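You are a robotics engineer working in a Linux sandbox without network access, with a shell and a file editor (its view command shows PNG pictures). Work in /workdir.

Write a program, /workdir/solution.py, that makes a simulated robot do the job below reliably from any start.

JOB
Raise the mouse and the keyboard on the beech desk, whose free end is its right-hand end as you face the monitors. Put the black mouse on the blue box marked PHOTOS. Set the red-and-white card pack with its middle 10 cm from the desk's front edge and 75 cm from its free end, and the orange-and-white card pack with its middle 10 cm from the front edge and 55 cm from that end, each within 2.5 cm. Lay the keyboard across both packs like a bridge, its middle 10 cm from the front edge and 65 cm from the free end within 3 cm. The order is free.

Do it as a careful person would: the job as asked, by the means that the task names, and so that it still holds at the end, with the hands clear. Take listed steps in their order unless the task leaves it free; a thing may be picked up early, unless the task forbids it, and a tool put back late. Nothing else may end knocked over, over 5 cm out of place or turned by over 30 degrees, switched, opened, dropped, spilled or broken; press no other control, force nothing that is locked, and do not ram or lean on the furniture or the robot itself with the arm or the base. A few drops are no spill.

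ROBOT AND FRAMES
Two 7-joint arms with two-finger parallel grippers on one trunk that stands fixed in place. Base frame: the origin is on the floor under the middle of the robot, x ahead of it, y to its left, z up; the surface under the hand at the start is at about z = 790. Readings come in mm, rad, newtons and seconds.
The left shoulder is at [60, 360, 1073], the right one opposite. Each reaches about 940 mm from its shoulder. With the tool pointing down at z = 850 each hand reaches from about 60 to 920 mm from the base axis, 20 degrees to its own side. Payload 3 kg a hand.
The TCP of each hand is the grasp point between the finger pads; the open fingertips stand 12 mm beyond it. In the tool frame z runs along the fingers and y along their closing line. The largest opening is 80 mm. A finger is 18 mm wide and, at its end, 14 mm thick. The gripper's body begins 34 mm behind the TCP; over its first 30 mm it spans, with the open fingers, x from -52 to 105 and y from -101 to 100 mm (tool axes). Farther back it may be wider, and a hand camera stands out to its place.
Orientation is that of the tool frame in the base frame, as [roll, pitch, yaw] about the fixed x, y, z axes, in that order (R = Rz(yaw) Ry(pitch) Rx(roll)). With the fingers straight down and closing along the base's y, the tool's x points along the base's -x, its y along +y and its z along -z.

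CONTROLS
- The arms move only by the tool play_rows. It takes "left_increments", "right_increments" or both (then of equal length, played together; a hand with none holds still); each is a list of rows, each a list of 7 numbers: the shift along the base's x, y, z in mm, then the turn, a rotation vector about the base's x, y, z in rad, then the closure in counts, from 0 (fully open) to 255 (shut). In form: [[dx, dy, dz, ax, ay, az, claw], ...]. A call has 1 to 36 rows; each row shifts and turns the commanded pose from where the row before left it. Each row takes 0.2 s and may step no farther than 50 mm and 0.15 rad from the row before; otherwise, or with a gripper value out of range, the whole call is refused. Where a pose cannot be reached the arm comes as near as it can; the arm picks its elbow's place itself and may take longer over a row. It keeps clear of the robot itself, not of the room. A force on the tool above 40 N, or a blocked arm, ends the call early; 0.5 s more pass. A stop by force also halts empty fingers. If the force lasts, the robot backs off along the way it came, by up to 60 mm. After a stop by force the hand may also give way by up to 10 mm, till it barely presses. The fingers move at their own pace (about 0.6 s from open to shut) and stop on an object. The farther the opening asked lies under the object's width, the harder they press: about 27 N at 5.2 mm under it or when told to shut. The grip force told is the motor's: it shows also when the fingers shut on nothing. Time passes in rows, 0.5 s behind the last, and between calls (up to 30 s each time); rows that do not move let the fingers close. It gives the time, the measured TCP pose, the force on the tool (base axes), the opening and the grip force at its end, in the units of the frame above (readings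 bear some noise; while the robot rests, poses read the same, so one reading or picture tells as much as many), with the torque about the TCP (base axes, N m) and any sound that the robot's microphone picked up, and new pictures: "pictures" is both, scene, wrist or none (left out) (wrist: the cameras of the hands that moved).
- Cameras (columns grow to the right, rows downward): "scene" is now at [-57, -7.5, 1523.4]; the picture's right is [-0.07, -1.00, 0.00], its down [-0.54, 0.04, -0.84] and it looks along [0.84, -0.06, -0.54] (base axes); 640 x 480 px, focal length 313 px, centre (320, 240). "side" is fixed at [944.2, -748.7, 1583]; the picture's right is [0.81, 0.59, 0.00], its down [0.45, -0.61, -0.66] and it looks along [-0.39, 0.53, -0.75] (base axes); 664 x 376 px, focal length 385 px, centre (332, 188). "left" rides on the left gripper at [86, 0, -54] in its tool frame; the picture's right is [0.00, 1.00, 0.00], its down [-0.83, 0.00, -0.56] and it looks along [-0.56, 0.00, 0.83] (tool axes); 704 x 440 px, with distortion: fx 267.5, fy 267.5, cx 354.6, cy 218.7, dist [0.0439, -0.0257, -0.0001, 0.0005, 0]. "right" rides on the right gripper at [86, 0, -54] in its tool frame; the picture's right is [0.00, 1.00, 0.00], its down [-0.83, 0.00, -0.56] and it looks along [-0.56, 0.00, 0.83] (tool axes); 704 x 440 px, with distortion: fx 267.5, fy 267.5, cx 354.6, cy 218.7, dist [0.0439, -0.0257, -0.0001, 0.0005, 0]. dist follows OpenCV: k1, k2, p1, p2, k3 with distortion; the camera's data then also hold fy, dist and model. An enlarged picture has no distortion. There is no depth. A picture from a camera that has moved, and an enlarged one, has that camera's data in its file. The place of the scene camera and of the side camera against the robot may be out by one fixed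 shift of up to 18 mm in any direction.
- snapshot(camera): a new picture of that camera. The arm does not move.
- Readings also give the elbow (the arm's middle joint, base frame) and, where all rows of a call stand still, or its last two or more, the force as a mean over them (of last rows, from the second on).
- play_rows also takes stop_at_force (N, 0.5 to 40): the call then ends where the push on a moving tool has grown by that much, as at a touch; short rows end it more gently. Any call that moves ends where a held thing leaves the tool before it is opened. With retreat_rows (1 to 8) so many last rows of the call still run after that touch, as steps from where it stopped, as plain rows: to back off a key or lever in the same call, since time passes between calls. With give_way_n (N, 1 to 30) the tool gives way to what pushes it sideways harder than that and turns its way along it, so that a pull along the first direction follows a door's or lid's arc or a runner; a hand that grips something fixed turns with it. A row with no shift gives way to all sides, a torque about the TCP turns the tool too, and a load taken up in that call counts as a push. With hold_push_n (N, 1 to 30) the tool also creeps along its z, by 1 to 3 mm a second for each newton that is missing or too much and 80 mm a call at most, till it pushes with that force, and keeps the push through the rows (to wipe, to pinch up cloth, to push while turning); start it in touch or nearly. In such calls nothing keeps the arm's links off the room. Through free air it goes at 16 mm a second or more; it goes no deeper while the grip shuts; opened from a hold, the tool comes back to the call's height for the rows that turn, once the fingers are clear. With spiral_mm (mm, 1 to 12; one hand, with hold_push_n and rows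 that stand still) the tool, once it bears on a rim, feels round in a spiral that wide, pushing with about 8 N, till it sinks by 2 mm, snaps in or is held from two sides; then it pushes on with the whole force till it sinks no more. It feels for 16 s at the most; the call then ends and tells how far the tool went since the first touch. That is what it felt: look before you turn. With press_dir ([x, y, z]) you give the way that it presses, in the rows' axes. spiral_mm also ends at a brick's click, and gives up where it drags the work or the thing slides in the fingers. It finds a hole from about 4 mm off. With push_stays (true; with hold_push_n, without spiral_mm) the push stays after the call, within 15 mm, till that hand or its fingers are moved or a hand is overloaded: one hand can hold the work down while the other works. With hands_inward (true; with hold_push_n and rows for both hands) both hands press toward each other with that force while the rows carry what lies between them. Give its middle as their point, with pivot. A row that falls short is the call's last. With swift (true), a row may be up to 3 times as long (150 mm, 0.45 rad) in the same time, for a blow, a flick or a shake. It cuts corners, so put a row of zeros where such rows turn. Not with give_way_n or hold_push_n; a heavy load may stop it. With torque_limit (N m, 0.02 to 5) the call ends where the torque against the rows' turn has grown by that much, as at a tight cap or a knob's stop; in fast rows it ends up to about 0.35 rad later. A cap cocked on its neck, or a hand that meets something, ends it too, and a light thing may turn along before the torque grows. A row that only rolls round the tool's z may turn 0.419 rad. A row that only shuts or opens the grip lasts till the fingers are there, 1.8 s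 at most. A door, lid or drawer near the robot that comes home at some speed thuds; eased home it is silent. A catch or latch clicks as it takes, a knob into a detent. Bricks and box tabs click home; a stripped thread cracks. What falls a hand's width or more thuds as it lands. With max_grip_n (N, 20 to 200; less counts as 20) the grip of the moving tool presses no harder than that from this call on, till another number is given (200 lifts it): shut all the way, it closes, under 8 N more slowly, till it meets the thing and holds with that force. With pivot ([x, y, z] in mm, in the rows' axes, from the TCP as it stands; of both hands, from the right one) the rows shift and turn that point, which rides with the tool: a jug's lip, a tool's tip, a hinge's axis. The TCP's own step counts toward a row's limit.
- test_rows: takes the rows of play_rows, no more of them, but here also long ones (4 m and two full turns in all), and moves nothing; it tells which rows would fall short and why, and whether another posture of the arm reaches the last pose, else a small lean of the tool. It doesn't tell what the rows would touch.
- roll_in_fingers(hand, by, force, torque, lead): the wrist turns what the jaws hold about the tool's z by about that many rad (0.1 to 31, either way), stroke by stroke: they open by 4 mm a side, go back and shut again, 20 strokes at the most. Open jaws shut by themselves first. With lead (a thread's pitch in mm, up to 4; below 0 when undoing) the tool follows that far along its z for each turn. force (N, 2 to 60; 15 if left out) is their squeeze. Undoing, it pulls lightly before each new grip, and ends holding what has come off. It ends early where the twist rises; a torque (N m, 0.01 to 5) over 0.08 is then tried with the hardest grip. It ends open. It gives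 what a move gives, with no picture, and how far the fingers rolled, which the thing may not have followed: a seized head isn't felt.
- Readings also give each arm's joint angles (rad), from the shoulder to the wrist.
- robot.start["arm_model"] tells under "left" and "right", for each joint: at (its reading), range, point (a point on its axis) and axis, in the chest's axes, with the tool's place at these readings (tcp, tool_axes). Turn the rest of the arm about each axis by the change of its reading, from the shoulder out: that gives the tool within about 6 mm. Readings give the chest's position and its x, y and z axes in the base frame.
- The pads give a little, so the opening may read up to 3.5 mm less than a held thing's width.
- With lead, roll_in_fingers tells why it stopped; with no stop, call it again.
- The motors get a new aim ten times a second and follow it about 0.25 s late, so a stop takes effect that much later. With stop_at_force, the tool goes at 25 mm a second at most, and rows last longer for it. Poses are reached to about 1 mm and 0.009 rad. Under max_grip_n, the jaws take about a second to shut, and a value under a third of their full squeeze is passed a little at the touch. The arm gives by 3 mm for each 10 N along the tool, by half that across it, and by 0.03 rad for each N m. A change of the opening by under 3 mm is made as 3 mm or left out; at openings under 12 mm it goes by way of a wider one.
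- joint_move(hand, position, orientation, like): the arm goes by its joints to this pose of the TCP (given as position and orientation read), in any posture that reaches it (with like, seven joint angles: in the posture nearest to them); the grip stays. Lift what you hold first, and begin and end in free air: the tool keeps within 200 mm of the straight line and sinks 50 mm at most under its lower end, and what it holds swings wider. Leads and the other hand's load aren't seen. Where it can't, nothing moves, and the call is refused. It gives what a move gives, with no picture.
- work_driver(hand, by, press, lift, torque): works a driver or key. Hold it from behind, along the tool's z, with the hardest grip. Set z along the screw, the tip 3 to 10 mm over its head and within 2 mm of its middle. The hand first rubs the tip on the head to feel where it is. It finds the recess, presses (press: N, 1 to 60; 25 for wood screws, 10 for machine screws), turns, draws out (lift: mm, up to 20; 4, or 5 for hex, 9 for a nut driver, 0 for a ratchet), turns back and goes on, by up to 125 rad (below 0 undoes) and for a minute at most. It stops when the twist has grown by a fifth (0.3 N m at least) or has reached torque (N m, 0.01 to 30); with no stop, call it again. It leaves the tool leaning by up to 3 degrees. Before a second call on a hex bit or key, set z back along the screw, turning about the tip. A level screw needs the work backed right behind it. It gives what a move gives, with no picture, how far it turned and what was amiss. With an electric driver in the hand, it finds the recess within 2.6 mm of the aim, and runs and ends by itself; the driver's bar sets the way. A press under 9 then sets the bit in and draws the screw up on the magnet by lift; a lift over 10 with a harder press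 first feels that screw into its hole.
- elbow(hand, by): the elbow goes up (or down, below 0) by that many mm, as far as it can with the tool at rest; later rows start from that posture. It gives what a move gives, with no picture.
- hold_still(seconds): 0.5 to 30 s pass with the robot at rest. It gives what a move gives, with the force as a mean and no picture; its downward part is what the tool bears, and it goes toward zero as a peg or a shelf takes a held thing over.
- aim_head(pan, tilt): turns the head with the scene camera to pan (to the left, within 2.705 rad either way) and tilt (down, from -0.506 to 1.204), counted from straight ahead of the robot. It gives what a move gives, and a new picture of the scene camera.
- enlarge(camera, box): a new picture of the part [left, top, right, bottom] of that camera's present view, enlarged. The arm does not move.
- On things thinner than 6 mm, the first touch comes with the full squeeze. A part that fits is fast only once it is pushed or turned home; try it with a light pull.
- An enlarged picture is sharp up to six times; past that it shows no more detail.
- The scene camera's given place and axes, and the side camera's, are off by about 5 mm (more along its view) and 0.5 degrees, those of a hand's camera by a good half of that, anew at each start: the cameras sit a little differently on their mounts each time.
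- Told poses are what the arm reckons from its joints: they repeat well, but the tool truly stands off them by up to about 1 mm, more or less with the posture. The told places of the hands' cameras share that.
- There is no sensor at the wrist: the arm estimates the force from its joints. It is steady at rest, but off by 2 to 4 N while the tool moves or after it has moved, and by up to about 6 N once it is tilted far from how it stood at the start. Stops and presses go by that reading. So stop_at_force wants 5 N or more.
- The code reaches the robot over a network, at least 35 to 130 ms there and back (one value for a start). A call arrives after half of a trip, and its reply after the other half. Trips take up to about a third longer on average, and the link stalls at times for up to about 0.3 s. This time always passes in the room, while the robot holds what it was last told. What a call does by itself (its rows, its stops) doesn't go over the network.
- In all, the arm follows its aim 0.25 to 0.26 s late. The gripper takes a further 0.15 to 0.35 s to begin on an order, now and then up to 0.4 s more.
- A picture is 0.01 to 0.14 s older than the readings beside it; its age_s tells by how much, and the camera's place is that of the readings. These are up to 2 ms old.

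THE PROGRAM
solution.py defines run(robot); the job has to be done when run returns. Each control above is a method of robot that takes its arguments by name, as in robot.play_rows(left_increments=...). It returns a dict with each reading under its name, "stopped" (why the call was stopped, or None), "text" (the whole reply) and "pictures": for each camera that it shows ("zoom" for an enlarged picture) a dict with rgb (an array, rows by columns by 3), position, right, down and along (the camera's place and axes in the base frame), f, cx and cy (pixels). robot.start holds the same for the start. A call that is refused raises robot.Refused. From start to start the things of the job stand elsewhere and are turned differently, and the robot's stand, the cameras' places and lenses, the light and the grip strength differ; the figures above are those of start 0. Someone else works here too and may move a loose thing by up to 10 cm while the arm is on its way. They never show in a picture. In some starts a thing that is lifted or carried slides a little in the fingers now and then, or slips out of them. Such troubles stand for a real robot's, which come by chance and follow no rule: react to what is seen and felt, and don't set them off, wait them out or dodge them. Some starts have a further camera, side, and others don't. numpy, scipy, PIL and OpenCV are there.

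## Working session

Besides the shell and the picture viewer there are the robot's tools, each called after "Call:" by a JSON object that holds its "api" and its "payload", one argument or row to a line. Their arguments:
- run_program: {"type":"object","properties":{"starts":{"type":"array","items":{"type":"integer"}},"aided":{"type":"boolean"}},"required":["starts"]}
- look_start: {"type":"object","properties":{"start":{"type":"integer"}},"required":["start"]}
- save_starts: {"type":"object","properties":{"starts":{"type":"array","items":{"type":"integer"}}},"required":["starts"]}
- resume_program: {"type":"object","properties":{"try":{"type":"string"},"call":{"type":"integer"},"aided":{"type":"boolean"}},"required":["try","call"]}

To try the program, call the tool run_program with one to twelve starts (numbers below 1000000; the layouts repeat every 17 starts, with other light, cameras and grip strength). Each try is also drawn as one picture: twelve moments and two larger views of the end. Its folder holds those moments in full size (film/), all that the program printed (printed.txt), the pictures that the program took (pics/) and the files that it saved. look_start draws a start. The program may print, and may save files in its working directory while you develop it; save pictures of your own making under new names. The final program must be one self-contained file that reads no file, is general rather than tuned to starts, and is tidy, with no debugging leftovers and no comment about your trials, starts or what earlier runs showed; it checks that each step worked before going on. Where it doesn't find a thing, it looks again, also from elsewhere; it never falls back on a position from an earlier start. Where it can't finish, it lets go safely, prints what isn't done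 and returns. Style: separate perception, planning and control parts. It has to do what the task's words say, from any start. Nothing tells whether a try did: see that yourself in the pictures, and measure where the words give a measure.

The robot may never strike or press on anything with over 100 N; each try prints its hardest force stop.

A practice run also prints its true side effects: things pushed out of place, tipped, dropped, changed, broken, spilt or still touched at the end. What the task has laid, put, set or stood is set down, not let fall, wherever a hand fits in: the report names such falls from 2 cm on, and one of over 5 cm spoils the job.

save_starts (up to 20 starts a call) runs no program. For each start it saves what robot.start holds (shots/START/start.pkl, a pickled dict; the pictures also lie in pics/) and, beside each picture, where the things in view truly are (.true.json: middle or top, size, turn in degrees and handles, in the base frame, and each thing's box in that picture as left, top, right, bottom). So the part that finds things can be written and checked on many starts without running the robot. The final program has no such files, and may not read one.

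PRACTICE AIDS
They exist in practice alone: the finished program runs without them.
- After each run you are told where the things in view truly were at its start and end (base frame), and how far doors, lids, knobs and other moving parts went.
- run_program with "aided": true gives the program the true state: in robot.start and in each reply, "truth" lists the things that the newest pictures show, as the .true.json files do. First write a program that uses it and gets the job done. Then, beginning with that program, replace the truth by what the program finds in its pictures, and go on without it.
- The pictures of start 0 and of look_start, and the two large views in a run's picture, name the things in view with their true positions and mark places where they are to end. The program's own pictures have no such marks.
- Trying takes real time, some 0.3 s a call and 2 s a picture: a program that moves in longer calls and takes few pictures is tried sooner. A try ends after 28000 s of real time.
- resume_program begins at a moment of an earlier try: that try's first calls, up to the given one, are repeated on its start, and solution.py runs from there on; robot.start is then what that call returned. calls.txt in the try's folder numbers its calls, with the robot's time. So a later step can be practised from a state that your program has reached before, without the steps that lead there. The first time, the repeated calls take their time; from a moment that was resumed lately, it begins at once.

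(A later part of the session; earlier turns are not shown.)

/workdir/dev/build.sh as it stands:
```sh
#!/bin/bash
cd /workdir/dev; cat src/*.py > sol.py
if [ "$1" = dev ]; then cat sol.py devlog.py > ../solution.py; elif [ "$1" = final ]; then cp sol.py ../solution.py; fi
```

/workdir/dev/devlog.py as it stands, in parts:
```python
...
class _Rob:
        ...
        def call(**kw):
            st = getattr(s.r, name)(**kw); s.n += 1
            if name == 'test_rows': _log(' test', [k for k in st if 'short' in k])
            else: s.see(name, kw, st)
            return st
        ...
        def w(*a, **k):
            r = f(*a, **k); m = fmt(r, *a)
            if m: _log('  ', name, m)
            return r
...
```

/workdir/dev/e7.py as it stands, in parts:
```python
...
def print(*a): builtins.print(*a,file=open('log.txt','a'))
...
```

Call:
{"api": "run_program", "payload": {
  "starts": [13,8],
  "aided": true
}}

```text
start 13: the program ran to its end; ended at 140 s after 56 calls; force stops 0; side effects: none; picture: runs/016_start13/film.png
truly, at the start (base frame, mm): computer mouse middle [830.0, -285.0, 810.0], turned -100.0 degrees; photo box middle [612.0, -519.0, 810.0], turned -96.0 degrees; flash card pack middle [624.0, 280.0, 801.0], turned 0.0 degrees; beech desk top [860.0, 170.0, 790.0], turned -90.0 degrees; flash card pack middle [636.0, -253.0, 801.0], turned 0.0 degrees; keyboard middle [770.0, -10.0, 803.0], turned -90.0 degrees; keyboard space key middle [727.0, 80.0, 818.0], slid to -0.0 (shut 0.0, open 2.0); keyboard key v middle [753.0, 106.0, 818.0], slid to -0.0 (shut 0.0, open 2.0); keyboard key b middle [753.0, 86.0, 818.0], slid to -0.0 (shut 0.0, open 2.0); keyboard key c middle [753.0, 125.0, 818.0], slid to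 -0.0 (shut 0.0, open 2.0); keyboard key n middle [753.0, 67.0, 818.0], slid to -0.0 (shut 0.0, open 2.0); keyboard key x middle [753.0, 145.0, 818.0], slid to -0.0 (shut 0.0, open 2.0); keyboard key m middle [753.0, 47.0, 818.0], slid to -0.0 (shut 0.0, open 2.0); keyboard key y middle [753.0, 164.0, 817.0], slid to -0.0 (shut 0.0, open 2.0); keyboard key g middle [775.0, 93.0, 818.0], slid to -0.0 (shut 0.0, open 2.0); keyboard key f middle [775.0, 113.0, 818.0], slid to -0.0 (shut 0.0, open 2.0)
truly, at the end (base frame, mm): computer mouse middle [613.0, -524.0, 850.0], turned -4.0 degrees; photo box middle [612.0, -519.0, 810.0], turned -97.0 degrees; flash card pack middle [613.0, 92.0, 801.0], turned 0.0 degrees; beech desk top [860.0, 170.0, 790.0], turned -90.0 degrees; flash card pack middle [612.0, -115.0, 801.0], turned 0.0 degrees; keyboard middle [611.0, -13.0, 823.0], turned -90.0 degrees; keyboard key y middle [594.0, 162.0, 839.0], slid to -0.0 (shut 0.0, open 2.0); keyboard key a middle [617.0, 168.0, 839.0], slid to -0.0 (shut 0.0, open 2.0); keyboard key q middle [639.0, 175.0, 839.0], slid to -0.0 (shut 0.0, open 2.0); keyboard key s middle [617.0, 149.0, 839.0], slid to -0.0 (shut 0.0, open 2.0); keyboard key x middle [594.0, 142.0, 839.0], slid to -0.0 (shut 0.0, open 2.0); keyboard key w middle [639.0, 156.0, 839.0], slid to -0.0 (shut 0.0, open 2.0); keyboard key one middle [662.0, 182.0, 839.0], slid to -0.0 (shut 0.0, open 2.0); keyboard key d middle [617.0, 129.0, 839.0], slid to -0.0 (shut 0.0, open 2.0); keyboard key two middle [662.0, 163.0, 839.0], slid to -0.0 (shut 0.0, open 2.0); keyboard key c middle [594.0, 123.0, 839.0], slid to -0.0 (shut 0.0, open 2.0)
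truly, parts that move: keyboard space key slides from 0 (shut) to 2 (open) mm: -0 at the start, -0 to -0 on the way, -0 at the end; keyboard key v slides from 0 (shut) to 2 (open) mm: -0 at the start, -0 to -0 on the way, -0 at the end; keyboard key b slides from 0 (shut) to 2 (open) mm: -0 at the start, -0 to -0 on the way, -0 at the end; keyboard key c slides from 0 (shut) to 2 (open) mm: -0 at the start, -0 to -0 on the way, -0 at the end; keyboard key n slides from 0 (shut) to 2 (open) mm: -0 at the start, -0 to -0 on the way, -0 at the end; keyboard key x slides from 0 (shut) to 2 (open) mm: -0 at the start, -0 to -0 on the way, -0 at the end; keyboard key m slides from 0 (shut) to 2 (open) mm: -0 at the start, -0 to -0 on the way, -0 at the end; keyboard key y slides from 0 (shut) to 2 (open) mm: -0 at the start, -0 to -0 on the way, -0 at the end
Done: the mouse and the keyboard are raised.

start 8: the program ran to its end; ended at 160 s after 67 calls; force stops 0; side effects: none; picture: runs/016_start8/film.png
truly, at the start (base frame, mm): computer mouse middle [830.0, -285.0, 810.0], turned -100.0 degrees; photo box middle [652.0, -428.0, 810.0], turned -104.0 degrees; flash card pack middle [610.0, 309.0, 801.0], turned 0.0 degrees; beech desk top [860.0, 170.0, 790.0], turned -90.0 degrees; flash card pack middle [639.0, -247.0, 801.0], turned 0.0 degrees; keyboard middle [770.0, -10.0, 803.0], turned -90.0 degrees; keyboard key y middle [753.0, 164.0, 817.0], slid to -0.0 (shut 0.0, open 2.0); keyboard key x middle [753.0, 145.0, 818.0], slid to -0.0 (shut 0.0, open 2.0); keyboard key c middle [753.0, 125.0, 818.0], slid to -0.0 (shut 0.0, open 2.0); keyboard key a middle [775.0, 171.0, 817.0], slid to -0.0 (shut 0.0, open 2.0); keyboard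 key s middle [775.0, 152.0, 817.0], slid to -0.0 (shut 0.0, open 2.0); keyboard key v middle [753.0, 106.0, 818.0], slid to -0.0 (shut 0.0, open 2.0); keyboard space key middle [727.0, 80.0, 818.0], slid to -0.0 (shut 0.0, open 2.0); keyboard key d middle [775.0, 132.0, 818.0], slid to -0.0 (shut 0.0, open 2.0); keyboard key q middle [798.0, 178.0, 817.0], slid to -0.0 (shut 0.0, open 2.0); keyboard key b middle [753.0, 86.0, 818.0], slid to -0.0 (shut 0.0, open 2.0)
truly, at the end (base frame, mm): computer mouse middle [652.0, -434.0, 850.0], turned -13.0 degrees; photo box middle [652.0, -428.0, 810.0], turned -104.0 degrees; flash card pack middle [610.0, 85.0, 801.0], turned 0.0 degrees; beech desk top [860.0, 170.0, 790.0], turned -90.0 degrees; flash card pack middle [610.0, -117.0, 801.0], turned 0.0 degrees; keyboard middle [609.0, -15.0, 823.0], turned -91.0 degrees; keyboard key y middle [593.0, 160.0, 839.0], slid to -0.0 (shut 0.0, open 2.0); keyboard key a middle [616.0, 166.0, 839.0], slid to -0.0 (shut 0.0, open 2.0); keyboard key q middle [638.0, 173.0, 839.0], slid to -0.0 (shut 0.0, open 2.0); keyboard key x middle [593.0, 140.0, 839.0], slid to -0.0 (shut 0.0, open 2.0); keyboard key s middle [615.0, 147.0, 839.0], slid to -0.0 (shut 0.0, open 2.0); keyboard key w middle [638.0, 154.0, 839.0], slid to -0.0 (shut 0.0, open 2.0); keyboard key one middle [661.0, 180.0, 839.0], slid to -0.0 (shut 0.0, open 2.0); keyboard key d middle [615.0, 127.0, 839.0], slid to -0.0 (shut 0.0, open 2.0); keyboard key c middle [593.0, 121.0, 839.0], slid to -0.0 (shut 0.0, open 2.0); keyboard key two middle [661.0, 160.0, 839.0], slid to -0.0 (shut 0.0, open 2.0)
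truly, parts that move: keyboard key y slides from 0 (shut) to 2 (open) mm: -0 at the start, -0 to -0 on the way, -0 at the end; keyboard key x slides from 0 (shut) to 2 (open) mm: -0 at the start, -0 to -0 on the way, -0 at the end; keyboard key c slides from 0 (shut) to 2 (open) mm: -0 at the start, -0 to -0 on the way, -0 at the end; keyboard key a slides from 0 (shut) to 2 (open) mm: -0 at the start, -0 to -0 on the way, -0 at the end; keyboard key s slides from 0 (shut) to 2 (open) mm: -0 at the start, -0 to -0 on the way, -0 at the end; keyboard key v slides from 0 (shut) to 2 (open) mm: -0 at the start, -0 to -0 on the way, -0 at the end; keyboard space key slides from 0 (shut) to 2 (open) mm: -0 at the start, -0 to -0 on the way, -0 at the end; keyboard key d slides from 0 (shut) to 2 (open) mm: -0 at the start, -0 to -0 on the way, -0 at the end
Done: the mouse and the keyboard are raised.
```

```bash
cd /workdir/dev && for s in 13 8; do echo == $s; grep -v "^ test\|loneness\|clamp_room\|fit_outline [kbrm]\|find_things\|find_desk\|camera_sh" /workdir/runs/016_start$s/log.txt | sed -n '5,44p' | cut -c1-150; done
```

```text
== 13
   fit_outline orange(637.1 -252.1 90 z790) err(1.1 0.9 -0.1) sup 0.99 sc [0.72]
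STAGE target 662.8631081919119 -178.31491040216497
#4 play_rows t=11.0 r n11 [ 638.1 -251.9  846.1] w0 F[0.3, 1.2, 1.3] [] 
#5 play_rows t=13.2 r n8 [ 637.  -252.4  824.3] w0 F[0.9, 2.1, 1.9] ['stop_at_force'] stopped in row 8 (right hand): the force on the tool changed by 
#6 play_rows t=19.1 r n27 [ 664.5 -180.7  824.1] w0 F[-0.6, -2.5, 8.9] [] 
   moved orange [636.0, -253.0, 801.0] 0.0 -> [664.0, -182.0, 801.0] 0.0 tilt 0
#7 play_rows t=20.7 r n5 [ 664.1 -179.8  910.8] w0 F[-0.4, 1.1, -0.2] [] 
STAGE done
#8 play_rows t=23.0 l n9 [ 520.1  299.8 1100.2] w80 F[0.3, 0.8, -1.6] r n9 [ 520.2 -300.3 1100. ] w80 F[2.0, 1.4, -1.1] ['pictures'] 
#9 play_rows t=24.9 l n4 [ 578.7  216.1 1100. ] w80 F[1.3, -0.4, -0.8] r n4 [ 579.3 -374.3 1099.9] w80 F[-0.5, 1.5, -1.4] ['pictures'] 
#10 play_rows t=26.1 l n1 [ 583.9  217.9 1099.2] w80 F[0.8, -0.7, 1.7] r n1 [ 579.5 -370.8 1099.5] w80 F[1.4, 1.0, 0.7] ['pictures'] 
   fit_outline orange(665.1 -180.5 90 z790) err(1.1 1.5 0.4) sup 0.86 sc [0.71]
   open_steps ['orange(611.7 -112.3 90 z790)', 'red(613.1 87.7 90 z790)', 'mouse(612.6 -519.6 83 z830)']
   grip_choices 0 []
#11 play_rows t=32.0 r n12 [ 665.7 -181.5  846.7] w0 F[0.1, 2.5, -0.2] [] 
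#12 play_rows t=34.1 r n8 [ 665.  -180.7  824.4] w0 F[1.8, 1.4, 0.3] ['stop_at_force'] stopped in row 8 (right hand): the force on the tool changed by
#13 play_rows t=37.5 r n14 [ 626.8 -180.2  824.2] w0 F[5.3, 1.8, 7.4] [] 
   moved orange [664.0, -182.0, 801.0] 0.0 -> [626.0, -181.0, 801.0] 0.0 tilt 0
#14 play_rows t=39.0 r n5 [ 623.9 -181.3  910.1] w0 F[-1.1, 3.0, -1.6] [] 
   grip_choices 56 (['0.00', '0.00', '15.00', '80.00'], 90, 90, 'room 8.5')
#16 play_rows t=42.4 r n14 [ 625.1 -179.8  914.9] w80 F[1.0, 2.2, -1.5] ['pictures'] 
   fit_outline orange(625.3 -180.0 90 z790) err(0.3 1.0 0.3) sup 1.00 sc [0.75]
#17 play_rows t=43.8 r n3 [ 625.  -180.1  849.3] w80 F[0.4, 1.0, 1.2] ['pictures'] 
   fit_outline orange(625.3 -178.8 90 z790) err(0.3 2.2 0.4) sup 1.00 sc 
#18 play_rows t=46.2 r n9 [ 625.4 -179.2  805.8] w80 F[0.4, 2.2, 0.8] ['stop_at_force'] 
#19 play_rows t=47.9 r n1 [ 625.3 -178.9  806.2] w64 F[0.44, 2.12, 0.92] ['max_grip_n'] 
#20 play_rows t=49.5 r n5 [ 611.2 -112.1  816.3] w64 F[0.9, 1.5, -1.0] [] 
   moved orange [625.0, -181.0, 801.0] 0.0 -> [611.0, -115.0, 811.0] 0.0 tilt 0
#21 play_rows t=51.0 r n5 [ 611.7 -112.4  806.1] w64 F[0.8, 2.1, 0.2] ['stop_at_force'] stopped in row 5 (right hand): the force on the tool changed b
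   moved orange [611.0, -115.0, 811.0] 0.0 -> [612.0, -115.0, 801.0] 0.0 tilt 0
#22 play_rows t=52.4 r n1 [ 611.7 -112.4  806.1] w80 F[0.76, 1.86, 0.23] ['max_grip_n'] 
#23 play_rows t=54.1 r n6 [ 611.4 -112.6  914.8] w80 F[-0.5, 1.4, -1.4] [] 
#24 play_rows t=57.5 l n14 [ 584.   218.2 1100.1] w80 F[1.9, -0.4, -0.5] r n14 [ 580.5 -371.8 1099.9] w80 F[2.6, 2.5, -0.9] ['pictures'] 
   fit_outline orange(612.8 -114.0 90 z790) err(0.8 1.0 -0.5) sup 0.74 sc [0.69]
   open_steps ['red(613.1 87.7 90 z790)', 'mouse(612.3 -520.0 83 z830)']
   grip_choices 56 (['0.00', '0.00', '15.00', '80.00'], -90, -90, 'room 8.5')
#26 play_rows t=63.5 l n14 [628.  277.2 915.7] w80 F[0.8, 0.2, -0.5] ['pictures'] 
#27 play_rows t=65.0 l n3 [624.6 275.4 849.8] w80 F[-1.3, -1.3, -1.4] ['pictures'] 
#28 play_rows t=67.4 l n9 [624.2 275.3 804.4] w80 F[0.3, 0.1, 0.0] ['stop_at_force'] 
#29 play_rows t=69.3 l n1 [624.3 275.3 804.8] w64 F[-0.35, -0.2, 0.79] ['max_grip_n'] 
== 8
   fit_outline orange(640.0 -247.2 90 z790) err(1.0 -0.2 0.1) sup 0.99 sc [0.74]
STAGE target 662.7640207419305 -179.0
#4 play_rows t=10.9 r n11 [ 639.1 -247.   845.8] w0 F[0.2, -2.0, 0.3] [] 
#5 play_rows t=13.2 r n8 [ 640.2 -246.8  823.8] w0 F[1.0, -1.3, 0.4] ['stop_at_force'] stopped in row 8 (right hand): the force on the tool changed by
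#6 play_rows t=18.5 r n24 [ 662.7 -180.2  823.4] w0 F[0.1, -2.8, 8.0] [] 
   moved orange [639.0, -247.0, 801.0] 0.0 -> [662.0, -181.0, 801.0] 0.0 tilt 0
#7 play_rows t=20.1 r n5 [ 661.2 -180.   910.3] w0 F[-0.6, -1.0, -1.2] [] 
STAGE done
#8 play_rows t=22.5 l n9 [ 520.1  300.  1099.6] w80 F[0.0, 0.8, 0.0] r n9 [ 519.4 -299.5 1100.6] w79 F[0.0, 0.3, -0.2] ['pictures'] 
#9 play_rows t=24.4 l n4 [ 576.4  215.8 1099.9] w80 F[-1.3, 0.7, 1.3] r n4 [ 576.8 -373.7 1101. ] w79 F[0.1, -2.1, 0.1] ['pictures'] 
#10 play_rows t=25.6 l n1 [ 579.4  216.6 1101.1] w80 F[-1.0, -0.2, 0.5] r n1 [ 579.9 -374.7 1099.3] w79 F[-0.6, -1.1, 0.5] ['pictures'] 
   fit_outline orange(662.3 -180.8 90 z790) err(1.3 0.2 0.1) sup 0.99 sc [0.69]
   open_steps ['orange(609.5 -114.0 90 z790)', 'red(609.5 86.0 90 z790)', 'mouse(653.0 -429.6 76 z830)']
   grip_choices 0 []
#11 play_rows t=31.4 r n12 [ 663.  -180.8  846.7] w0 F[-0.2, -0.4, 0.5] [] 
#12 play_rows t=33.6 r n8 [ 662.1 -181.   823.9] w0 F[-0.1, -1.7, 1.2] ['stop_at_force'] stopped in row 8 (right hand): the force on the tool changed 
#13 play_rows t=37.0 r n14 [ 623.8 -180.5  823.5] w0 F[4.9, -1.3, 7.6] [] 
   moved orange [661.0, -181.0, 801.0] 0.0 -> [623.0, -180.0, 801.0] 0.0 tilt 0
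#14 play_rows t=38.6 r n5 [ 620.7 -181.2  910.2] w0 F[0.3, 0.1, -0.6] [] 
   grip_choices 56 (['0.00', '0.00', '15.00', '80.00'], 90, 90, 'room 8.5')
#16 play_rows t=42.1 r n14 [ 621.8 -181.1  914.6] w80 F[1.0, 0.1, -0.9] ['pictures'] 
   fit_outline orange(623.1 -177.8 90 z790) err(0.1 2.2 0.4) sup 1.00 sc [0.78]
#17 play_rows t=43.4 r n3 [ 623.  -177.4  850. ] w80 F[0.8, -0.9, 0.6] ['pictures'] 
   fit_outline orange(623.1 -176.8 90 z790) err(0.1 3.2 0.5) sup 1.00 sc 
#18 play_rows t=46.1 r n10 [ 624.1 -176.4  805.5] w80 F[-1.1, -1.7, -0.3] ['stop_at_force'] 
#19 play_rows t=47.7 r n1 [ 623.9 -176.2  805.6] w64 F[-0.76, -1.75, 1.94] ['max_grip_n'] 
#20 play_rows t=49.3 r n5 [ 609.5 -114.4  816.8] w64 F[0.2, -1.7, 0.7] [] 
   moved orange [624.0, -180.0, 801.0] 0.0 -> [610.0, -131.0, 801.0] 3.0 tilt 0
#21 play_rows t=50.3 r n5 [ 609.4 -114.1  816.8] w64 F[-0.1, 0.5, 0.0] ['stop_at_force'] stopped in row 2 (right hand): the force on the tool changed 
#22 play_rows t=51.4 r n5 [ 609.3 -114.1  816.7] w64 F[-1.4, -0.5, -0.6] ['stop_at_force'] stopped in row 2 (right hand): the force on the tool change
#23 play_rows t=52.5 r n1 [ 609.3 -114.2  816.7] w80 F[-1.57, -0.45, -0.51] ['max_grip_n'] 
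#24 play_rows t=54.1 r n5 [ 608.9 -114.3  915.3] w80 F[-0.6, -1.1, -0.3] [] 
#25 play_rows t=57.5 l n14 [ 579.7  215.8 1099.7] w80 F[1.8, 1.2, 1.0] r n14 [ 578.7 -375.  1100.2] w80 F[0.1, -1.1, 0.1] ['pictures'] 
   fit_outline orange(610.3 -130.6 93 z790) err(0.3 0.4 0.6) sup 0.99 sc [0.73]
   open_steps ['orange(609.5 -114.0 90 z790)', 'red(609.5 86.0 90 z790)', 'mouse(652.7 -429.7 76 z830)']
   grip_choices 56 (['0.00', '0.00', '15.00', '80.00'], 93, 90, 'room 8.5')
#27 play_rows t=64.1 r n14 [ 611.5 -129.5  915.3] w80 F[0.9, -0.7, 0.4] ['pictures'] 
   fit_outline orange(610.5 -128.8 92 z790) err(0.5 2.2 0.5) sup 1.00 sc [0.77]
#28 play_rows t=65.5 r n3 [ 610.2 -129.2  849.9] w80 F[0.4, 0.1, 0.7] ['pictures'] 
   fit_outline orange(610.7 -127.5 92 z790) err(0.7 3.5 0.4) sup 1.00 sc 
```

```bash
cd /workdir/dev && ./build.sh dev
cat > ev.py <<'E'
# summary of a batch from its logs (aided): troubles and final errors
import sys,glob,re,pickle,numpy as np
for d in sorted(glob.glob(f'/workdir/runs/{sys.argv[1]}_start*')):
    L=open(d+'/log.txt').read().split('\n'); ev=[]; call=''
    for l in L:
        if l.startswith('#'): call=l
        if '!!' in l: ev.append(l[3:70])
        m=re.match(r'\s+moved (\w+) \[(.*?)\] (\S+) -> \[(.*?)\] (\S+) tilt (\S+)',l)
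        if m:
            a,b=(np.array(eval(m[i])) for i in(2,4)); w=[float(x) for x in re.findall(r' w(\d+)',call)]; P=[np.array(list(map(float,x.split()))) for x in re.findall(r'n\d+ \[(.*?)\]',call)]
            held=any(50<x<70 for x in w) or 'hands_inward' in call
            if not held and np.linalg.norm(a-b)>5: ev.append('%s %s moved %s'%(call.split()[0],m[1],(b-a).round()))
            if held and m[1]!='keyboard' and len(P)==1 and 'stop_at' not in call:
                o=b-P[0]
                if np.hypot(*o[:2])>9 or o[2]<-7.5 or float(m[6])>8: ev.append('%s %s in hand %s tilt %s w%s'%(call.split()[0],m[1],o.round(),m[6],w))
    print(d.split('_')[-1],*ev,sep=' | ')
E
python ev.py 013
```

```text
start117
start118
start119 | #16 red moved [43. 20.  0.] | #17 red moved [30. 14.  0.]
start120
start121
start122 | #9 orange in hand [  0. -18. -16.] tilt 0 w[64.0]
start123
start124
start125 | #6 orange moved [41. 35.  0.]
start126 | #6 orange moved [ 33. -31.   0.] | #7 orange moved [ 8. -7.  0.]
start127 | #29 mouse in hand [-2. -9. -5.] tilt 4 w[64.0]
start128 | #7 orange moved [-49. -30.   0.] | #8 orange moved [-10.  -5.   0.]
```

Call:
{"api": "run_program", "payload": {
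  "starts": [129,130,131,132,133,134,135,136,137,138,139,140],
  "aided": true
}}

```text
start 129: the program ran to its end; ended at 106 s after 45 calls; force stops 0; side effects: none; picture: runs/017_start129/film.png
truly, at the start (base frame, mm): computer mouse middle [830.0, -185.0, 810.0], turned -100.0 degrees; photo box middle [684.0, -451.0, 810.0], turned 73.0 degrees; flash card pack middle [620.0, 390.0, 801.0], turned 0.0 degrees; beech desk top [860.0, 270.0, 790.0], turned -90.0 degrees; flash card pack middle [605.0, -175.0, 801.0], turned 0.0 degrees; keyboard middle [770.0, 90.0, 803.0], turned -90.0 degrees; keyboard space key middle [727.0, 180.0, 818.0], slid to -0.0 (shut 0.0, open 2.0); keyboard key c middle [753.0, 225.0, 818.0], slid to -0.0 (shut 0.0, open 2.0); keyboard key x middle [753.0, 245.0, 818.0], slid to -0.0 (shut 0.0, open 2.0); keyboard key v middle [753.0, 206.0, 818.0], slid to -0.0 (shut 0.0, open 2.0); keyboard key y middle [753.0, 264.0, 817.0], slid to -0.0 (shut 0.0, open 2.0); keyboard key b middle [753.0, 186.0, 818.0], slid to -0.0 (shut 0.0, open 2.0); keyboard key n middle [753.0, 167.0, 818.0], slid to -0.0 (shut 0.0, open 2.0); keyboard key d middle [775.0, 232.0, 818.0], slid to -0.0 (shut 0.0, open 2.0); keyboard key f middle [775.0, 213.0, 818.0], slid to -0.0 (shut 0.0, open 2.0); keyboard key s middle [775.0, 252.0, 817.0], slid to -0.0 (shut 0.0, open 2.0)
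truly, at the end (base frame, mm): computer mouse middle [685.0, -457.0, 850.0], turned -17.0 degrees; photo box middle [684.0, -451.0, 810.0], turned 73.0 degrees; flash card pack middle [608.0, 190.0, 801.0], turned 0.0 degrees; beech desk top [860.0, 270.0, 790.0], turned -90.0 degrees; flash card pack middle [611.0, -14.0, 801.0], turned 0.0 degrees; keyboard middle [606.0, 89.0, 823.0], turned -91.0 degrees; keyboard key y middle [591.0, 264.0, 839.0], slid to -0.0 (shut 0.0, open 2.0); keyboard key a middle [614.0, 270.0, 839.0], slid to -0.0 (shut 0.0, open 2.0); keyboard key q middle [636.0, 277.0, 839.0], slid to -0.0 (shut 0.0, open 2.0); keyboard key x middle [591.0, 244.0, 839.0], slid to -0.0 (shut 0.0, open 2.0); keyboard key s middle [614.0, 251.0, 839.0], slid to -0.0 (shut 0.0, open 2.0); keyboard key w middle [636.0, 257.0, 839.0], slid to -0.0 (shut 0.0, open 2.0); keyboard key one middle [659.0, 284.0, 839.0], slid to -0.0 (shut 0.0, open 2.0); keyboard key d middle [613.0, 231.0, 839.0], slid to -0.0 (shut 0.0, open 2.0); keyboard key c middle [591.0, 225.0, 839.0], slid to -0.0 (shut 0.0, open 2.0); keyboard key two middle [659.0, 264.0, 839.0], slid to -0.0 (shut 0.0, open 2.0)
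truly, parts that move: keyboard space key slides from 0 (shut) to 2 (open) mm: -0 at the start, -0 to -0 on the way, -0 at the end; keyboard key c slides from 0 (shut) to 2 (open) mm: -0 at the start, -0 to -0 on the way, -0 at the end; keyboard key x slides from 0 (shut) to 2 (open) mm: -0 at the start, -0 to -0 on the way, -0 at the end; keyboard key v slides from 0 (shut) to 2 (open) mm: -0 at the start, -0 to -0 on the way, -0 at the end; keyboard key y slides from 0 (shut) to 2 (open) mm: -0 at the start, -0 to -0 on the way, -0 at the end; keyboard key b slides from 0 (shut) to 2 (open) mm: -0 at the start, -0 to -0 on the way, -0 at the end; keyboard key n slides from 0 (shut) to 2 (open) mm: -0 at the start, -0 to -0 on the way, -0 at the end; keyboard key d slides from 0 (shut) to 2 (open) mm: -0 at the start, -0 to -0 on the way, -0 at the end
Done: the mouse and the keyboard are raised.

start 130: the program ran to its end; ended at 111 s after 51 calls; force stops 0; side effects: none; picture: runs/017_start130/film.png
truly, at the start (base frame, mm): computer mouse middle [830.0, -185.0, 810.0], turned -100.0 degrees; photo box middle [598.0, -337.0, 810.0], turned -56.0 degrees; flash card pack middle [608.0, 381.0, 801.0], turned 0.0 degrees; beech desk top [860.0, 270.0, 790.0], turned -90.0 degrees; flash card pack middle [629.0, -174.0, 801.0], turned 0.0 degrees; keyboard middle [770.0, 90.0, 803.0], turned -90.0 degrees; audio lead middle [776.0, -251.0, 792.0]; keyboard space key middle [727.0, 180.0, 818.0], slid to -0.0 (shut 0.0, open 2.0); keyboard key y middle [753.0, 264.0, 817.0], slid to -0.0 (shut 0.0, open 2.0); keyboard key x middle [753.0, 245.0, 818.0], slid to -0.0 (shut 0.0, open 2.0); keyboard key c middle [753.0, 225.0, 818.0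], slid to -0.0 (shut 0.0, open 2.0); keyboard minus key middle [736.0, -85.0, 820.0], slid to -0.0 (shut 0.0, open 2.0); keyboard key v middle [753.0, 206.0, 818.0], slid to -0.0 (shut 0.0, open 2.0); keyboard key b middle [753.0, 186.0, 818.0], slid to -0.0 (shut 0.0, open 2.0); keyboard key n middle [753.0, 167.0, 818.0], slid to -0.0 (shut 0.0, open 2.0); keyboard right key middle [764.0, -85.0, 820.0], slid to -0.0 (shut 0.0, open 2.0)
truly, at the end (base frame, mm): computer mouse middle [594.0, -332.0, 850.0], turned -147.0 degrees; photo box middle [598.0, -337.0, 810.0], turned -56.0 degrees; flash card pack middle [610.0, 192.0, 801.0], turned 0.0 degrees; beech desk top [860.0, 270.0, 790.0], turned -90.0 degrees; flash card pack middle [609.0, -9.0, 801.0], turned 0.0 degrees; keyboard middle [610.0, 92.0, 823.0], turned -91.0 degrees; keyboard key y middle [595.0, 266.0, 839.0], slid to -0.0 (shut 0.0, open 2.0); keyboard key a middle [618.0, 273.0, 839.0], slid to -0.0 (shut 0.0, open 2.0); keyboard key q middle [640.0, 279.0, 839.0], slid to -0.0 (shut 0.0, open 2.0); keyboard key x middle [595.0, 246.0, 839.0], slid to -0.0 (shut 0.0, open 2.0); keyboard key s middle [617.0, 253.0, 839.0], slid to -0.0 (shut 0.0, open 2.0); keyboard key w middle [640.0, 260.0, 839.0], slid to -0.0 (shut 0.0, open 2.0); keyboard key one middle [663.0, 286.0, 839.0], slid to -0.0 (shut 0.0, open 2.0); keyboard key d middle [617.0, 234.0, 839.0], slid to -0.0 (shut 0.0, open 2.0); keyboard key c middle [594.0, 227.0, 839.0], slid to -0.0 (shut 0.0, open 2.0); keyboard key two middle [663.0, 266.0, 839.0], slid to -0.0 (shut 0.0, open 2.0)
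truly, parts that move: keyboard space key slides from 0 (shut) to 2 (open) mm: -0 at the start, -0 to -0 on the way, -0 at the end; keyboard key y slides from 0 (shut) to 2 (open) mm: -0 at the start, -0 to -0 on the way, -0 at the end; keyboard key x slides from 0 (shut) to 2 (open) mm: -0 at the start, -0 to -0 on the way, -0 at the end; keyboard key c slides from 0 (shut) to 2 (open) mm: -0 at the start, -0 to -0 on the way, -0 at the end; keyboard minus key slides from 0 (shut) to 2 (open) mm: -0 at the start, -0 to -0 on the way, -0 at the end; keyboard key v slides from 0 (shut) to 2 (open) mm: -0 at the start, -0 to -0 on the way, -0 at the end; keyboard key b slides from 0 (shut) to 2 (open) mm: -0 at the start, -0 to -0 on the way, -0 at the end; keyboard key n slides from 0 (shut) to 2 (open) mm: -0 at the start, -0 to -0 on the way, -0 at the end
Done: the mouse and the keyboard are raised.

start 131: the program ran to its end; ended at 111 s after 45 calls; force stops 0; side effects: none; picture: runs/017_start131/film.png
truly, at the start (base frame, mm): computer mouse middle [880.0, -285.0, 810.0], turned -100.0 degrees; photo box middle [674.0, -510.0, 810.0], turned -118.0 degrees; flash card pack middle [652.0, 288.0, 801.0], turned 0.0 degrees; beech desk top [910.0, 170.0, 790.0], turned -90.0 degrees; flash card pack middle [650.0, -260.0, 801.0], turned 0.0 degrees; keyboard middle [820.0, -10.0, 803.0], turned -90.0 degrees; keyboard space key middle [777.0, 80.0, 818.0], slid to -0.0 (shut 0.0, open 2.0); keyboard key x middle [803.0, 145.0, 818.0], slid to -0.0 (shut 0.0, open 2.0); keyboard key c middle [803.0, 125.0, 818.0], slid to -0.0 (shut 0.0, open 2.0); keyboard key y middle [803.0, 164.0, 817.0], slid to -0.0 (shut 0.0, open 2.0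); keyboard key v middle [803.0, 106.0, 818.0], slid to -0.0 (shut 0.0, open 2.0); keyboard key b middle [803.0, 86.0, 818.0], slid to -0.0 (shut 0.0, open 2.0); keyboard key n middle [803.0, 67.0, 818.0], slid to -0.0 (shut 0.0, open 2.0); keyboard key m middle [803.0, 47.0, 818.0], slid to -0.0 (shut 0.0, open 2.0); keyboard key d middle [825.0, 132.0, 818.0], slid to -0.0 (shut 0.0, open 2.0); keyboard key s middle [825.0, 152.0, 817.0], slid to -0.0 (shut 0.0, open 2.0)
truly, at the end (base frame, mm): computer mouse middle [672.0, -509.0, 850.0], turned -28.0 degrees; photo box middle [674.0, -510.0, 810.0], turned -118.0 degrees; flash card pack middle [660.0, 91.0, 801.0], turned 0.0 degrees; beech desk top [910.0, 170.0, 790.0], turned -90.0 degrees; flash card pack middle [658.0, -112.0, 801.0], turned 0.0 degrees; keyboard middle [658.0, -13.0, 823.0], turned -90.0 degrees; keyboard key y middle [640.0, 161.0, 839.0], slid to -0.0 (shut 0.0, open 2.0); keyboard key a middle [663.0, 168.0, 839.0], slid to -0.0 (shut 0.0, open 2.0); keyboard key q middle [685.0, 175.0, 839.0], slid to -0.0 (shut 0.0, open 2.0); keyboard key s middle [663.0, 148.0, 839.0], slid to -0.0 (shut 0.0, open 2.0); keyboard key x middle [640.0, 141.0, 839.0], slid to -0.0 (shut 0.0, open 2.0); keyboard key w middle [685.0, 155.0, 839.0], slid to -0.0 (shut 0.0, open 2.0); keyboard key one middle [708.0, 182.0, 839.0], slid to -0.0 (shut 0.0, open 2.0); keyboard key d middle [663.0, 129.0, 839.0], slid to -0.0 (shut 0.0, open 2.0); keyboard key two middle [708.0, 162.0, 839.0], slid to -0.0 (shut 0.0, open 2.0); keyboard key c middle [640.0, 122.0, 839.0], slid to -0.0 (shut 0.0, open 2.0)
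truly, parts that move: keyboard space key slides from 0 (shut) to 2 (open) mm: -0 at the start, -0 to -0 on the way, -0 at the end; keyboard key x slides from 0 (shut) to 2 (open) mm: -0 at the start, -0 to -0 on the way, -0 at the end; keyboard key c slides from 0 (shut) to 2 (open) mm: -0 at the start, -0 to -0 on the way, -0 at the end; keyboard key y slides from 0 (shut) to 2 (open) mm: -0 at the start, -0 to -0 on the way, -0 at the end; keyboard key v slides from 0 (shut) to 2 (open) mm: -0 at the start, -0 to -0 on the way, -0 at the end; keyboard key b slides from 0 (shut) to 2 (open) mm: -0 at the start, -0 to -0 on the way, -0 at the end; keyboard key n slides from 0 (shut) to 2 (open) mm: -0 at the start, -0 to -0 on the way, -0 at the end; keyboard key m slides from 0 (shut) to 2 (open) mm: -0 at the start, -0 to -0 on the way, -0 at the end
Done: the mouse and the keyboard are raised.

start 132: the program ran to its end; ended at 114 s after 51 calls; force stops 0; side effects: none; picture: runs/017_start132/film.png
truly, at the start (base frame, mm): computer mouse middle [830.0, -285.0, 810.0], turned -100.0 degrees; photo box middle [612.0, -519.0, 810.0], turned -96.0 degrees; flash card pack middle [624.0, 280.0, 801.0], turned 0.0 degrees; beech desk top [860.0, 170.0, 790.0], turned -90.0 degrees; flash card pack middle [636.0, -253.0, 801.0], turned 0.0 degrees; keyboard middle [770.0, -10.0, 803.0], turned -90.0 degrees; keyboard space key middle [727.0, 80.0, 818.0], slid to -0.0 (shut 0.0, open 2.0); keyboard key v middle [753.0, 106.0, 818.0], slid to -0.0 (shut 0.0, open 2.0); keyboard key c middle [753.0, 125.0, 818.0], slid to -0.0 (shut 0.0, open 2.0); keyboard key b middle [753.0, 86.0, 818.0], slid to -0.0 (shut 0.0, open 2.0); keyboard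 key x middle [753.0, 145.0, 818.0], slid to -0.0 (shut 0.0, open 2.0); keyboard key n middle [753.0, 67.0, 818.0], slid to -0.0 (shut 0.0, open 2.0); keyboard key y middle [753.0, 164.0, 817.0], slid to -0.0 (shut 0.0, open 2.0); keyboard key m middle [753.0, 47.0, 818.0], slid to -0.0 (shut 0.0, open 2.0); keyboard key f middle [775.0, 113.0, 818.0], slid to -0.0 (shut 0.0, open 2.0); keyboard key g middle [775.0, 93.0, 818.0], slid to -0.0 (shut 0.0, open 2.0)
truly, at the end (base frame, mm): computer mouse middle [611.0, -520.0, 850.0], turned -7.0 degrees; photo box middle [612.0, -519.0, 810.0], turned -96.0 degrees; flash card pack middle [610.0, 90.0, 801.0], turned 0.0 degrees; beech desk top [860.0, 170.0, 790.0], turned -90.0 degrees; flash card pack middle [610.0, -110.0, 801.0], turned 0.0 degrees; keyboard middle [608.0, -11.0, 823.0], turned -91.0 degrees; keyboard key y middle [592.0, 163.0, 839.0], slid to -0.0 (shut 0.0, open 2.0); keyboard key a middle [615.0, 170.0, 839.0], slid to -0.0 (shut 0.0, open 2.0); keyboard key q middle [638.0, 177.0, 839.0], slid to -0.0 (shut 0.0, open 2.0); keyboard key x middle [592.0, 144.0, 839.0], slid to -0.0 (shut 0.0, open 2.0); keyboard key s middle [615.0, 151.0, 839.0], slid to -0.0 (shut 0.0, open 2.0); keyboard key w middle [637.0, 157.0, 839.0], slid to -0.0 (shut 0.0, open 2.0); keyboard key one middle [660.0, 184.0, 839.0], slid to -0.0 (shut 0.0, open 2.0); keyboard key d middle [615.0, 131.0, 839.0], slid to -0.0 (shut 0.0, open 2.0); keyboard key c middle [592.0, 124.0, 839.0], slid to -0.0 (shut 0.0, open 2.0); keyboard key two middle [660.0, 164.0, 839.0], slid to -0.0 (shut 0.0, open 2.0)
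truly, parts that move: keyboard space key slides from 0 (shut) to 2 (open) mm: -0 at the start, -0 to -0 on the way, -0 at the end; keyboard key v slides from 0 (shut) to 2 (open) mm: -0 at the start, -0 to -0 on the way, -0 at the end; keyboard key c slides from 0 (shut) to 2 (open) mm: -0 at the start, -0 to -0 on the way, -0 at the end; keyboard key b slides from 0 (shut) to 2 (open) mm: -0 at the start, -0 to -0 on the way, -0 at the end; keyboard key x slides from 0 (shut) to 2 (open) mm: -0 at the start, -0 to -0 on the way, -0 at the end; keyboard key n slides from 0 (shut) to 2 (open) mm: -0 at the start, -0 to -0 on the way, -0 at the end; keyboard key y slides from 0 (shut) to 2 (open) mm: -0 at the start, -0 to -0 on the way, -0 at the end; keyboard key m slides from 0 (shut) to 2 (open) mm: -0 at the start, -0 to -0 on the way, -0 at the end
Done: the mouse and the keyboard are raised.

start 133: the program ran to its end; ended at 108 s after 45 calls; force stops 0; side effects: none; picture: runs/017_start133/film.png
truly, at the start (base frame, mm): computer mouse middle [880.0, -185.0, 810.0], turned -100.0 degrees; photo box middle [631.0, -382.0, 810.0], turned 139.0 degrees; flash card pack middle [670.0, 390.0, 801.0], turned 0.0 degrees; beech desk top [910.0, 270.0, 790.0], turned -90.0 degrees; flash card pack middle [650.0, -160.0, 801.0], turned 0.0 degrees; keyboard middle [818.0, 98.0, 803.0], turned -90.0 degrees; keyboard space key middle [775.0, 188.0, 818.0], slid to -0.0 (shut 0.0, open 2.0); keyboard key v middle [801.0, 214.0, 818.0], slid to -0.0 (shut 0.0, open 2.0); keyboard key c middle [801.0, 233.0, 818.0], slid to -0.0 (shut 0.0, open 2.0); keyboard key b middle [801.0, 194.0, 818.0], slid to -0.0 (shut 0.0, open 2.0);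 keyboard key x middle [801.0, 253.0, 817.0], slid to -0.0 (shut 0.0, open 2.0); keyboard key n middle [801.0, 175.0, 818.0], slid to -0.0 (shut 0.0, open 2.0); keyboard key y middle [801.0, 272.0, 817.0], slid to -0.0 (shut 0.0, open 2.0); keyboard key m middle [801.0, 155.0, 818.0], slid to -0.0 (shut 0.0, open 2.0); keyboard key f middle [823.0, 221.0, 818.0], slid to -0.0 (shut 0.0, open 2.0); keyboard key g middle [823.0, 201.0, 818.0], slid to -0.0 (shut 0.0, open 2.0)
truly, at the end (base frame, mm): computer mouse middle [628.0, -379.0, 850.0], turned -132.0 degrees; photo box middle [631.0, -382.0, 810.0], turned 139.0 degrees; flash card pack middle [660.0, 192.0, 801.0], turned 0.0 degrees; beech desk top [910.0, 270.0, 790.0], turned -90.0 degrees; flash card pack middle [661.0, -10.0, 801.0], turned 0.0 degrees; keyboard middle [662.0, 91.0, 823.0], turned -90.0 degrees; keyboard key y middle [644.0, 265.0, 839.0], slid to -0.0 (shut 0.0, open 2.0); keyboard key a middle [667.0, 272.0, 839.0], slid to -0.0 (shut 0.0, open 2.0); keyboard key q middle [690.0, 279.0, 839.0], slid to -0.0 (shut 0.0, open 2.0); keyboard key x middle [644.0, 246.0, 839.0], slid to -0.0 (shut 0.0, open 2.0); keyboard key s middle [667.0, 252.0, 839.0], slid to -0.0 (shut 0.0, open 2.0); keyboard key w middle [689.0, 259.0, 839.0], slid to -0.0 (shut 0.0, open 2.0); keyboard key one middle [712.0, 286.0, 839.0], slid to -0.0 (shut 0.0, open 2.0); keyboard key d middle [667.0, 233.0, 839.0], slid to -0.0 (shut 0.0, open 2.0); keyboard key c middle [644.0, 226.0, 839.0], slid to -0.0 (shut 0.0, open 2.0); keyboard key two middle [712.0, 266.0, 839.0], slid to -0.0 (shut 0.0, open 2.0)
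truly, parts that move: keyboard space key slides from 0 (shut) to 2 (open) mm: -0 at the start, -0 to -0 on the way, -0 at the end; keyboard key v slides from 0 (shut) to 2 (open) mm: -0 at the start, -0 to -0 on the way, -0 at the end; keyboard key c slides from 0 (shut) to 2 (open) mm: -0 at the start, -0 to -0 on the way, -0 at the end; keyboard key b slides from 0 (shut) to 2 (open) mm: -0 at the start, -0 to -0 on the way, -0 at the end; keyboard key x slides from 0 (shut) to 2 (open) mm: -0 at the start, -0 to -0 on the way, -0 at the end; keyboard key n slides from 0 (shut) to 2 (open) mm: -0 at the start, -0 to -0 on the way, -0 at the end; keyboard key y slides from 0 (shut) to 2 (open) mm: -0 at the start, -0 to -0 on the way, -0 at the end; keyboard key m slides from 0 (shut) to 2 (open) mm: -0 at the start, -0 to -0 on the way, -0 at the end
Done: the mouse and the keyboard are raised.

start 134: the program ran to its end; ended at 119 s after 51 calls; force stops 0; side effects: none; picture: runs/017_start134/film.png
truly, at the start (base frame, mm): computer mouse middle [830.0, -235.0, 810.0], turned -100.0 degrees; photo box middle [545.0, -481.0, 810.0], turned 95.0 degrees; flash card pack middle [607.0, 364.0, 801.0], turned 0.0 degrees; beech desk top [860.0, 220.0, 790.0], turned -90.0 degrees; flash card pack middle [593.0, -221.0, 801.0], turned 0.0 degrees; keyboard middle [750.0, 44.0, 803.0], turned -90.0 degrees; keyboard key y middle [733.0, 218.0, 817.0], slid to -0.0 (shut 0.0, open 2.0); keyboard key x middle [733.0, 198.0, 817.0], slid to -0.0 (shut 0.0, open 2.0); keyboard key c middle [733.0, 179.0, 818.0], slid to -0.0 (shut 0.0, open 2.0); keyboard key a middle [755.0, 225.0, 817.0], slid to -0.0 (shut 0.0, open 2.0); keyboard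 key s middle [755.0, 205.0, 817.0], slid to -0.0 (shut 0.0, open 2.0); keyboard key v middle [733.0, 159.0, 818.0], slid to -0.0 (shut 0.0, open 2.0); keyboard space key middle [707.0, 134.0, 818.0], slid to -0.0 (shut 0.0, open 2.0); keyboard key d middle [755.0, 186.0, 818.0], slid to -0.0 (shut 0.0, open 2.0); keyboard key q middle [778.0, 232.0, 817.0], slid to -0.0 (shut 0.0, open 2.0); keyboard key b middle [733.0, 140.0, 818.0], slid to -0.0 (shut 0.0, open 2.0)
truly, at the end (base frame, mm): computer mouse middle [543.0, -489.0, 850.0], turned 12.0 degrees; photo box middle [545.0, -481.0, 810.0], turned 95.0 degrees; flash card pack middle [610.0, 138.0, 801.0], turned 0.0 degrees; beech desk top [860.0, 220.0, 790.0], turned -90.0 degrees; flash card pack middle [609.0, -70.0, 801.0], turned 0.0 degrees; keyboard middle [609.0, 33.0, 823.0], turned -90.0 degrees; keyboard key y middle [592.0, 207.0, 839.0], slid to -0.0 (shut 0.0, open 2.0); keyboard key a middle [614.0, 214.0, 839.0], slid to -0.0 (shut 0.0, open 2.0); keyboard key q middle [637.0, 221.0, 839.0], slid to -0.0 (shut 0.0, open 2.0); keyboard key s middle [614.0, 194.0, 839.0], slid to -0.0 (shut 0.0, open 2.0); keyboard key x middle [592.0, 188.0, 839.0], slid to -0.0 (shut 0.0, open 2.0); keyboard key w middle [637.0, 201.0, 839.0], slid to -0.0 (shut 0.0, open 2.0); keyboard key one middle [660.0, 228.0, 839.0], slid to -0.0 (shut 0.0, open 2.0); keyboard key d middle [614.0, 175.0, 839.0], slid to -0.0 (shut 0.0, open 2.0); keyboard key two middle [659.0, 208.0, 839.0], slid to -0.0 (shut 0.0, open 2.0); keyboard key c middle [592.0, 168.0, 839.0], slid to -0.0 (shut 0.0, open 2.0)
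truly, parts that move: keyboard key y slides from 0 (shut) to 2 (open) mm: -0 at the start, -0 to -0 on the way, -0 at the end; keyboard key x slides from 0 (shut) to 2 (open) mm: -0 at the start, -0 to -0 on the way, -0 at the end; keyboard key c slides from 0 (shut) to 2 (open) mm: -0 at the start, -0 to -0 on the way, -0 at the end; keyboard key a slides from 0 (shut) to 2 (open) mm: -0 at the start, -0 to -0 on the way, -0 at the end; keyboard key s slides from 0 (shut) to 2 (open) mm: -0 at the start, -0 to -0 on the way, -0 at the end; keyboard key v slides from 0 (shut) to 2 (open) mm: -0 at the start, -0 to -0 on the way, -0 at the end; keyboard space key slides from 0 (shut) to 2 (open) mm: -0 at the start, -0 to -0 on the way, -0 at the end; keyboard key d slides from 0 (shut) to 2 (open) mm: -0 at the start, -0 to -0 on the way, -0 at the end
Done: the mouse and the keyboard are raised.

start 135: the program ran to its end; ended at 111 s after 45 calls; force stops 0; side effects: none; picture: runs/017_start135/film.png
truly, at the start (base frame, mm): computer mouse middle [830.0, -185.0, 810.0], turned -100.0 degrees; photo box middle [693.0, -372.0, 810.0], turned -84.0 degrees; flash card pack middle [637.0, 387.0, 801.0], turned 0.0 degrees; beech desk top [860.0, 270.0, 790.0], turned -90.0 degrees; flash card pack middle [614.0, -142.0, 801.0], turned 0.0 degrees; keyboard middle [770.0, 90.0, 803.0], turned -90.0 degrees; keyboard space key middle [727.0, 180.0, 818.0], slid to -0.0 (shut 0.0, open 2.0); keyboard key v middle [753.0, 206.0, 818.0], slid to -0.0 (shut 0.0, open 2.0); keyboard key c middle [753.0, 225.0, 818.0], slid to -0.0 (shut 0.0, open 2.0); keyboard minus key middle [736.0, -85.0, 820.0], slid to -0.0 (shut 0.0, open 2.0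); keyboard key b middle [753.0, 186.0, 818.0], slid to -0.0 (shut 0.0, open 2.0); keyboard key x middle [753.0, 245.0, 818.0], slid to -0.0 (shut 0.0, open 2.0); keyboard key n middle [753.0, 167.0, 818.0], slid to -0.0 (shut 0.0, open 2.0); keyboard key y middle [753.0, 264.0, 817.0], slid to -0.0 (shut 0.0, open 2.0); keyboard key m middle [753.0, 147.0, 818.0], slid to -0.0 (shut 0.0, open 2.0); audio lead middle [776.0, -251.0, 792.0]
truly, at the end (base frame, mm): computer mouse middle [689.0, -370.0, 850.0], turned 4.0 degrees; photo box middle [693.0, -372.0, 810.0], turned -84.0 degrees; flash card pack middle [610.0, 192.0, 801.0], turned 0.0 degrees; beech desk top [860.0, 270.0, 790.0], turned -90.0 degrees; flash card pack middle [608.0, -9.0, 801.0], turned 0.0 degrees; keyboard middle [608.0, 90.0, 823.0], turned -91.0 degrees; keyboard key y middle [593.0, 264.0, 839.0], slid to -0.0 (shut 0.0, open 2.0); keyboard key a middle [615.0, 271.0, 839.0], slid to -0.0 (shut 0.0, open 2.0); keyboard key q middle [638.0, 277.0, 839.0], slid to -0.0 (shut 0.0, open 2.0); keyboard key x middle [592.0, 244.0, 839.0], slid to -0.0 (shut 0.0, open 2.0); keyboard key s middle [615.0, 251.0, 839.0], slid to -0.0 (shut 0.0, open 2.0); keyboard key w middle [638.0, 258.0, 839.0], slid to -0.0 (shut 0.0, open 2.0); keyboard key one middle [660.0, 284.0, 839.0], slid to -0.0 (shut 0.0, open 2.0); keyboard key d middle [615.0, 232.0, 839.0], slid to -0.0 (shut 0.0, open 2.0); keyboard key c middle [592.0, 225.0, 839.0], slid to -0.0 (shut 0.0, open 2.0); keyboard key two middle [660.0, 265.0, 839.0], slid to -0.0 (shut 0.0, open 2.0)
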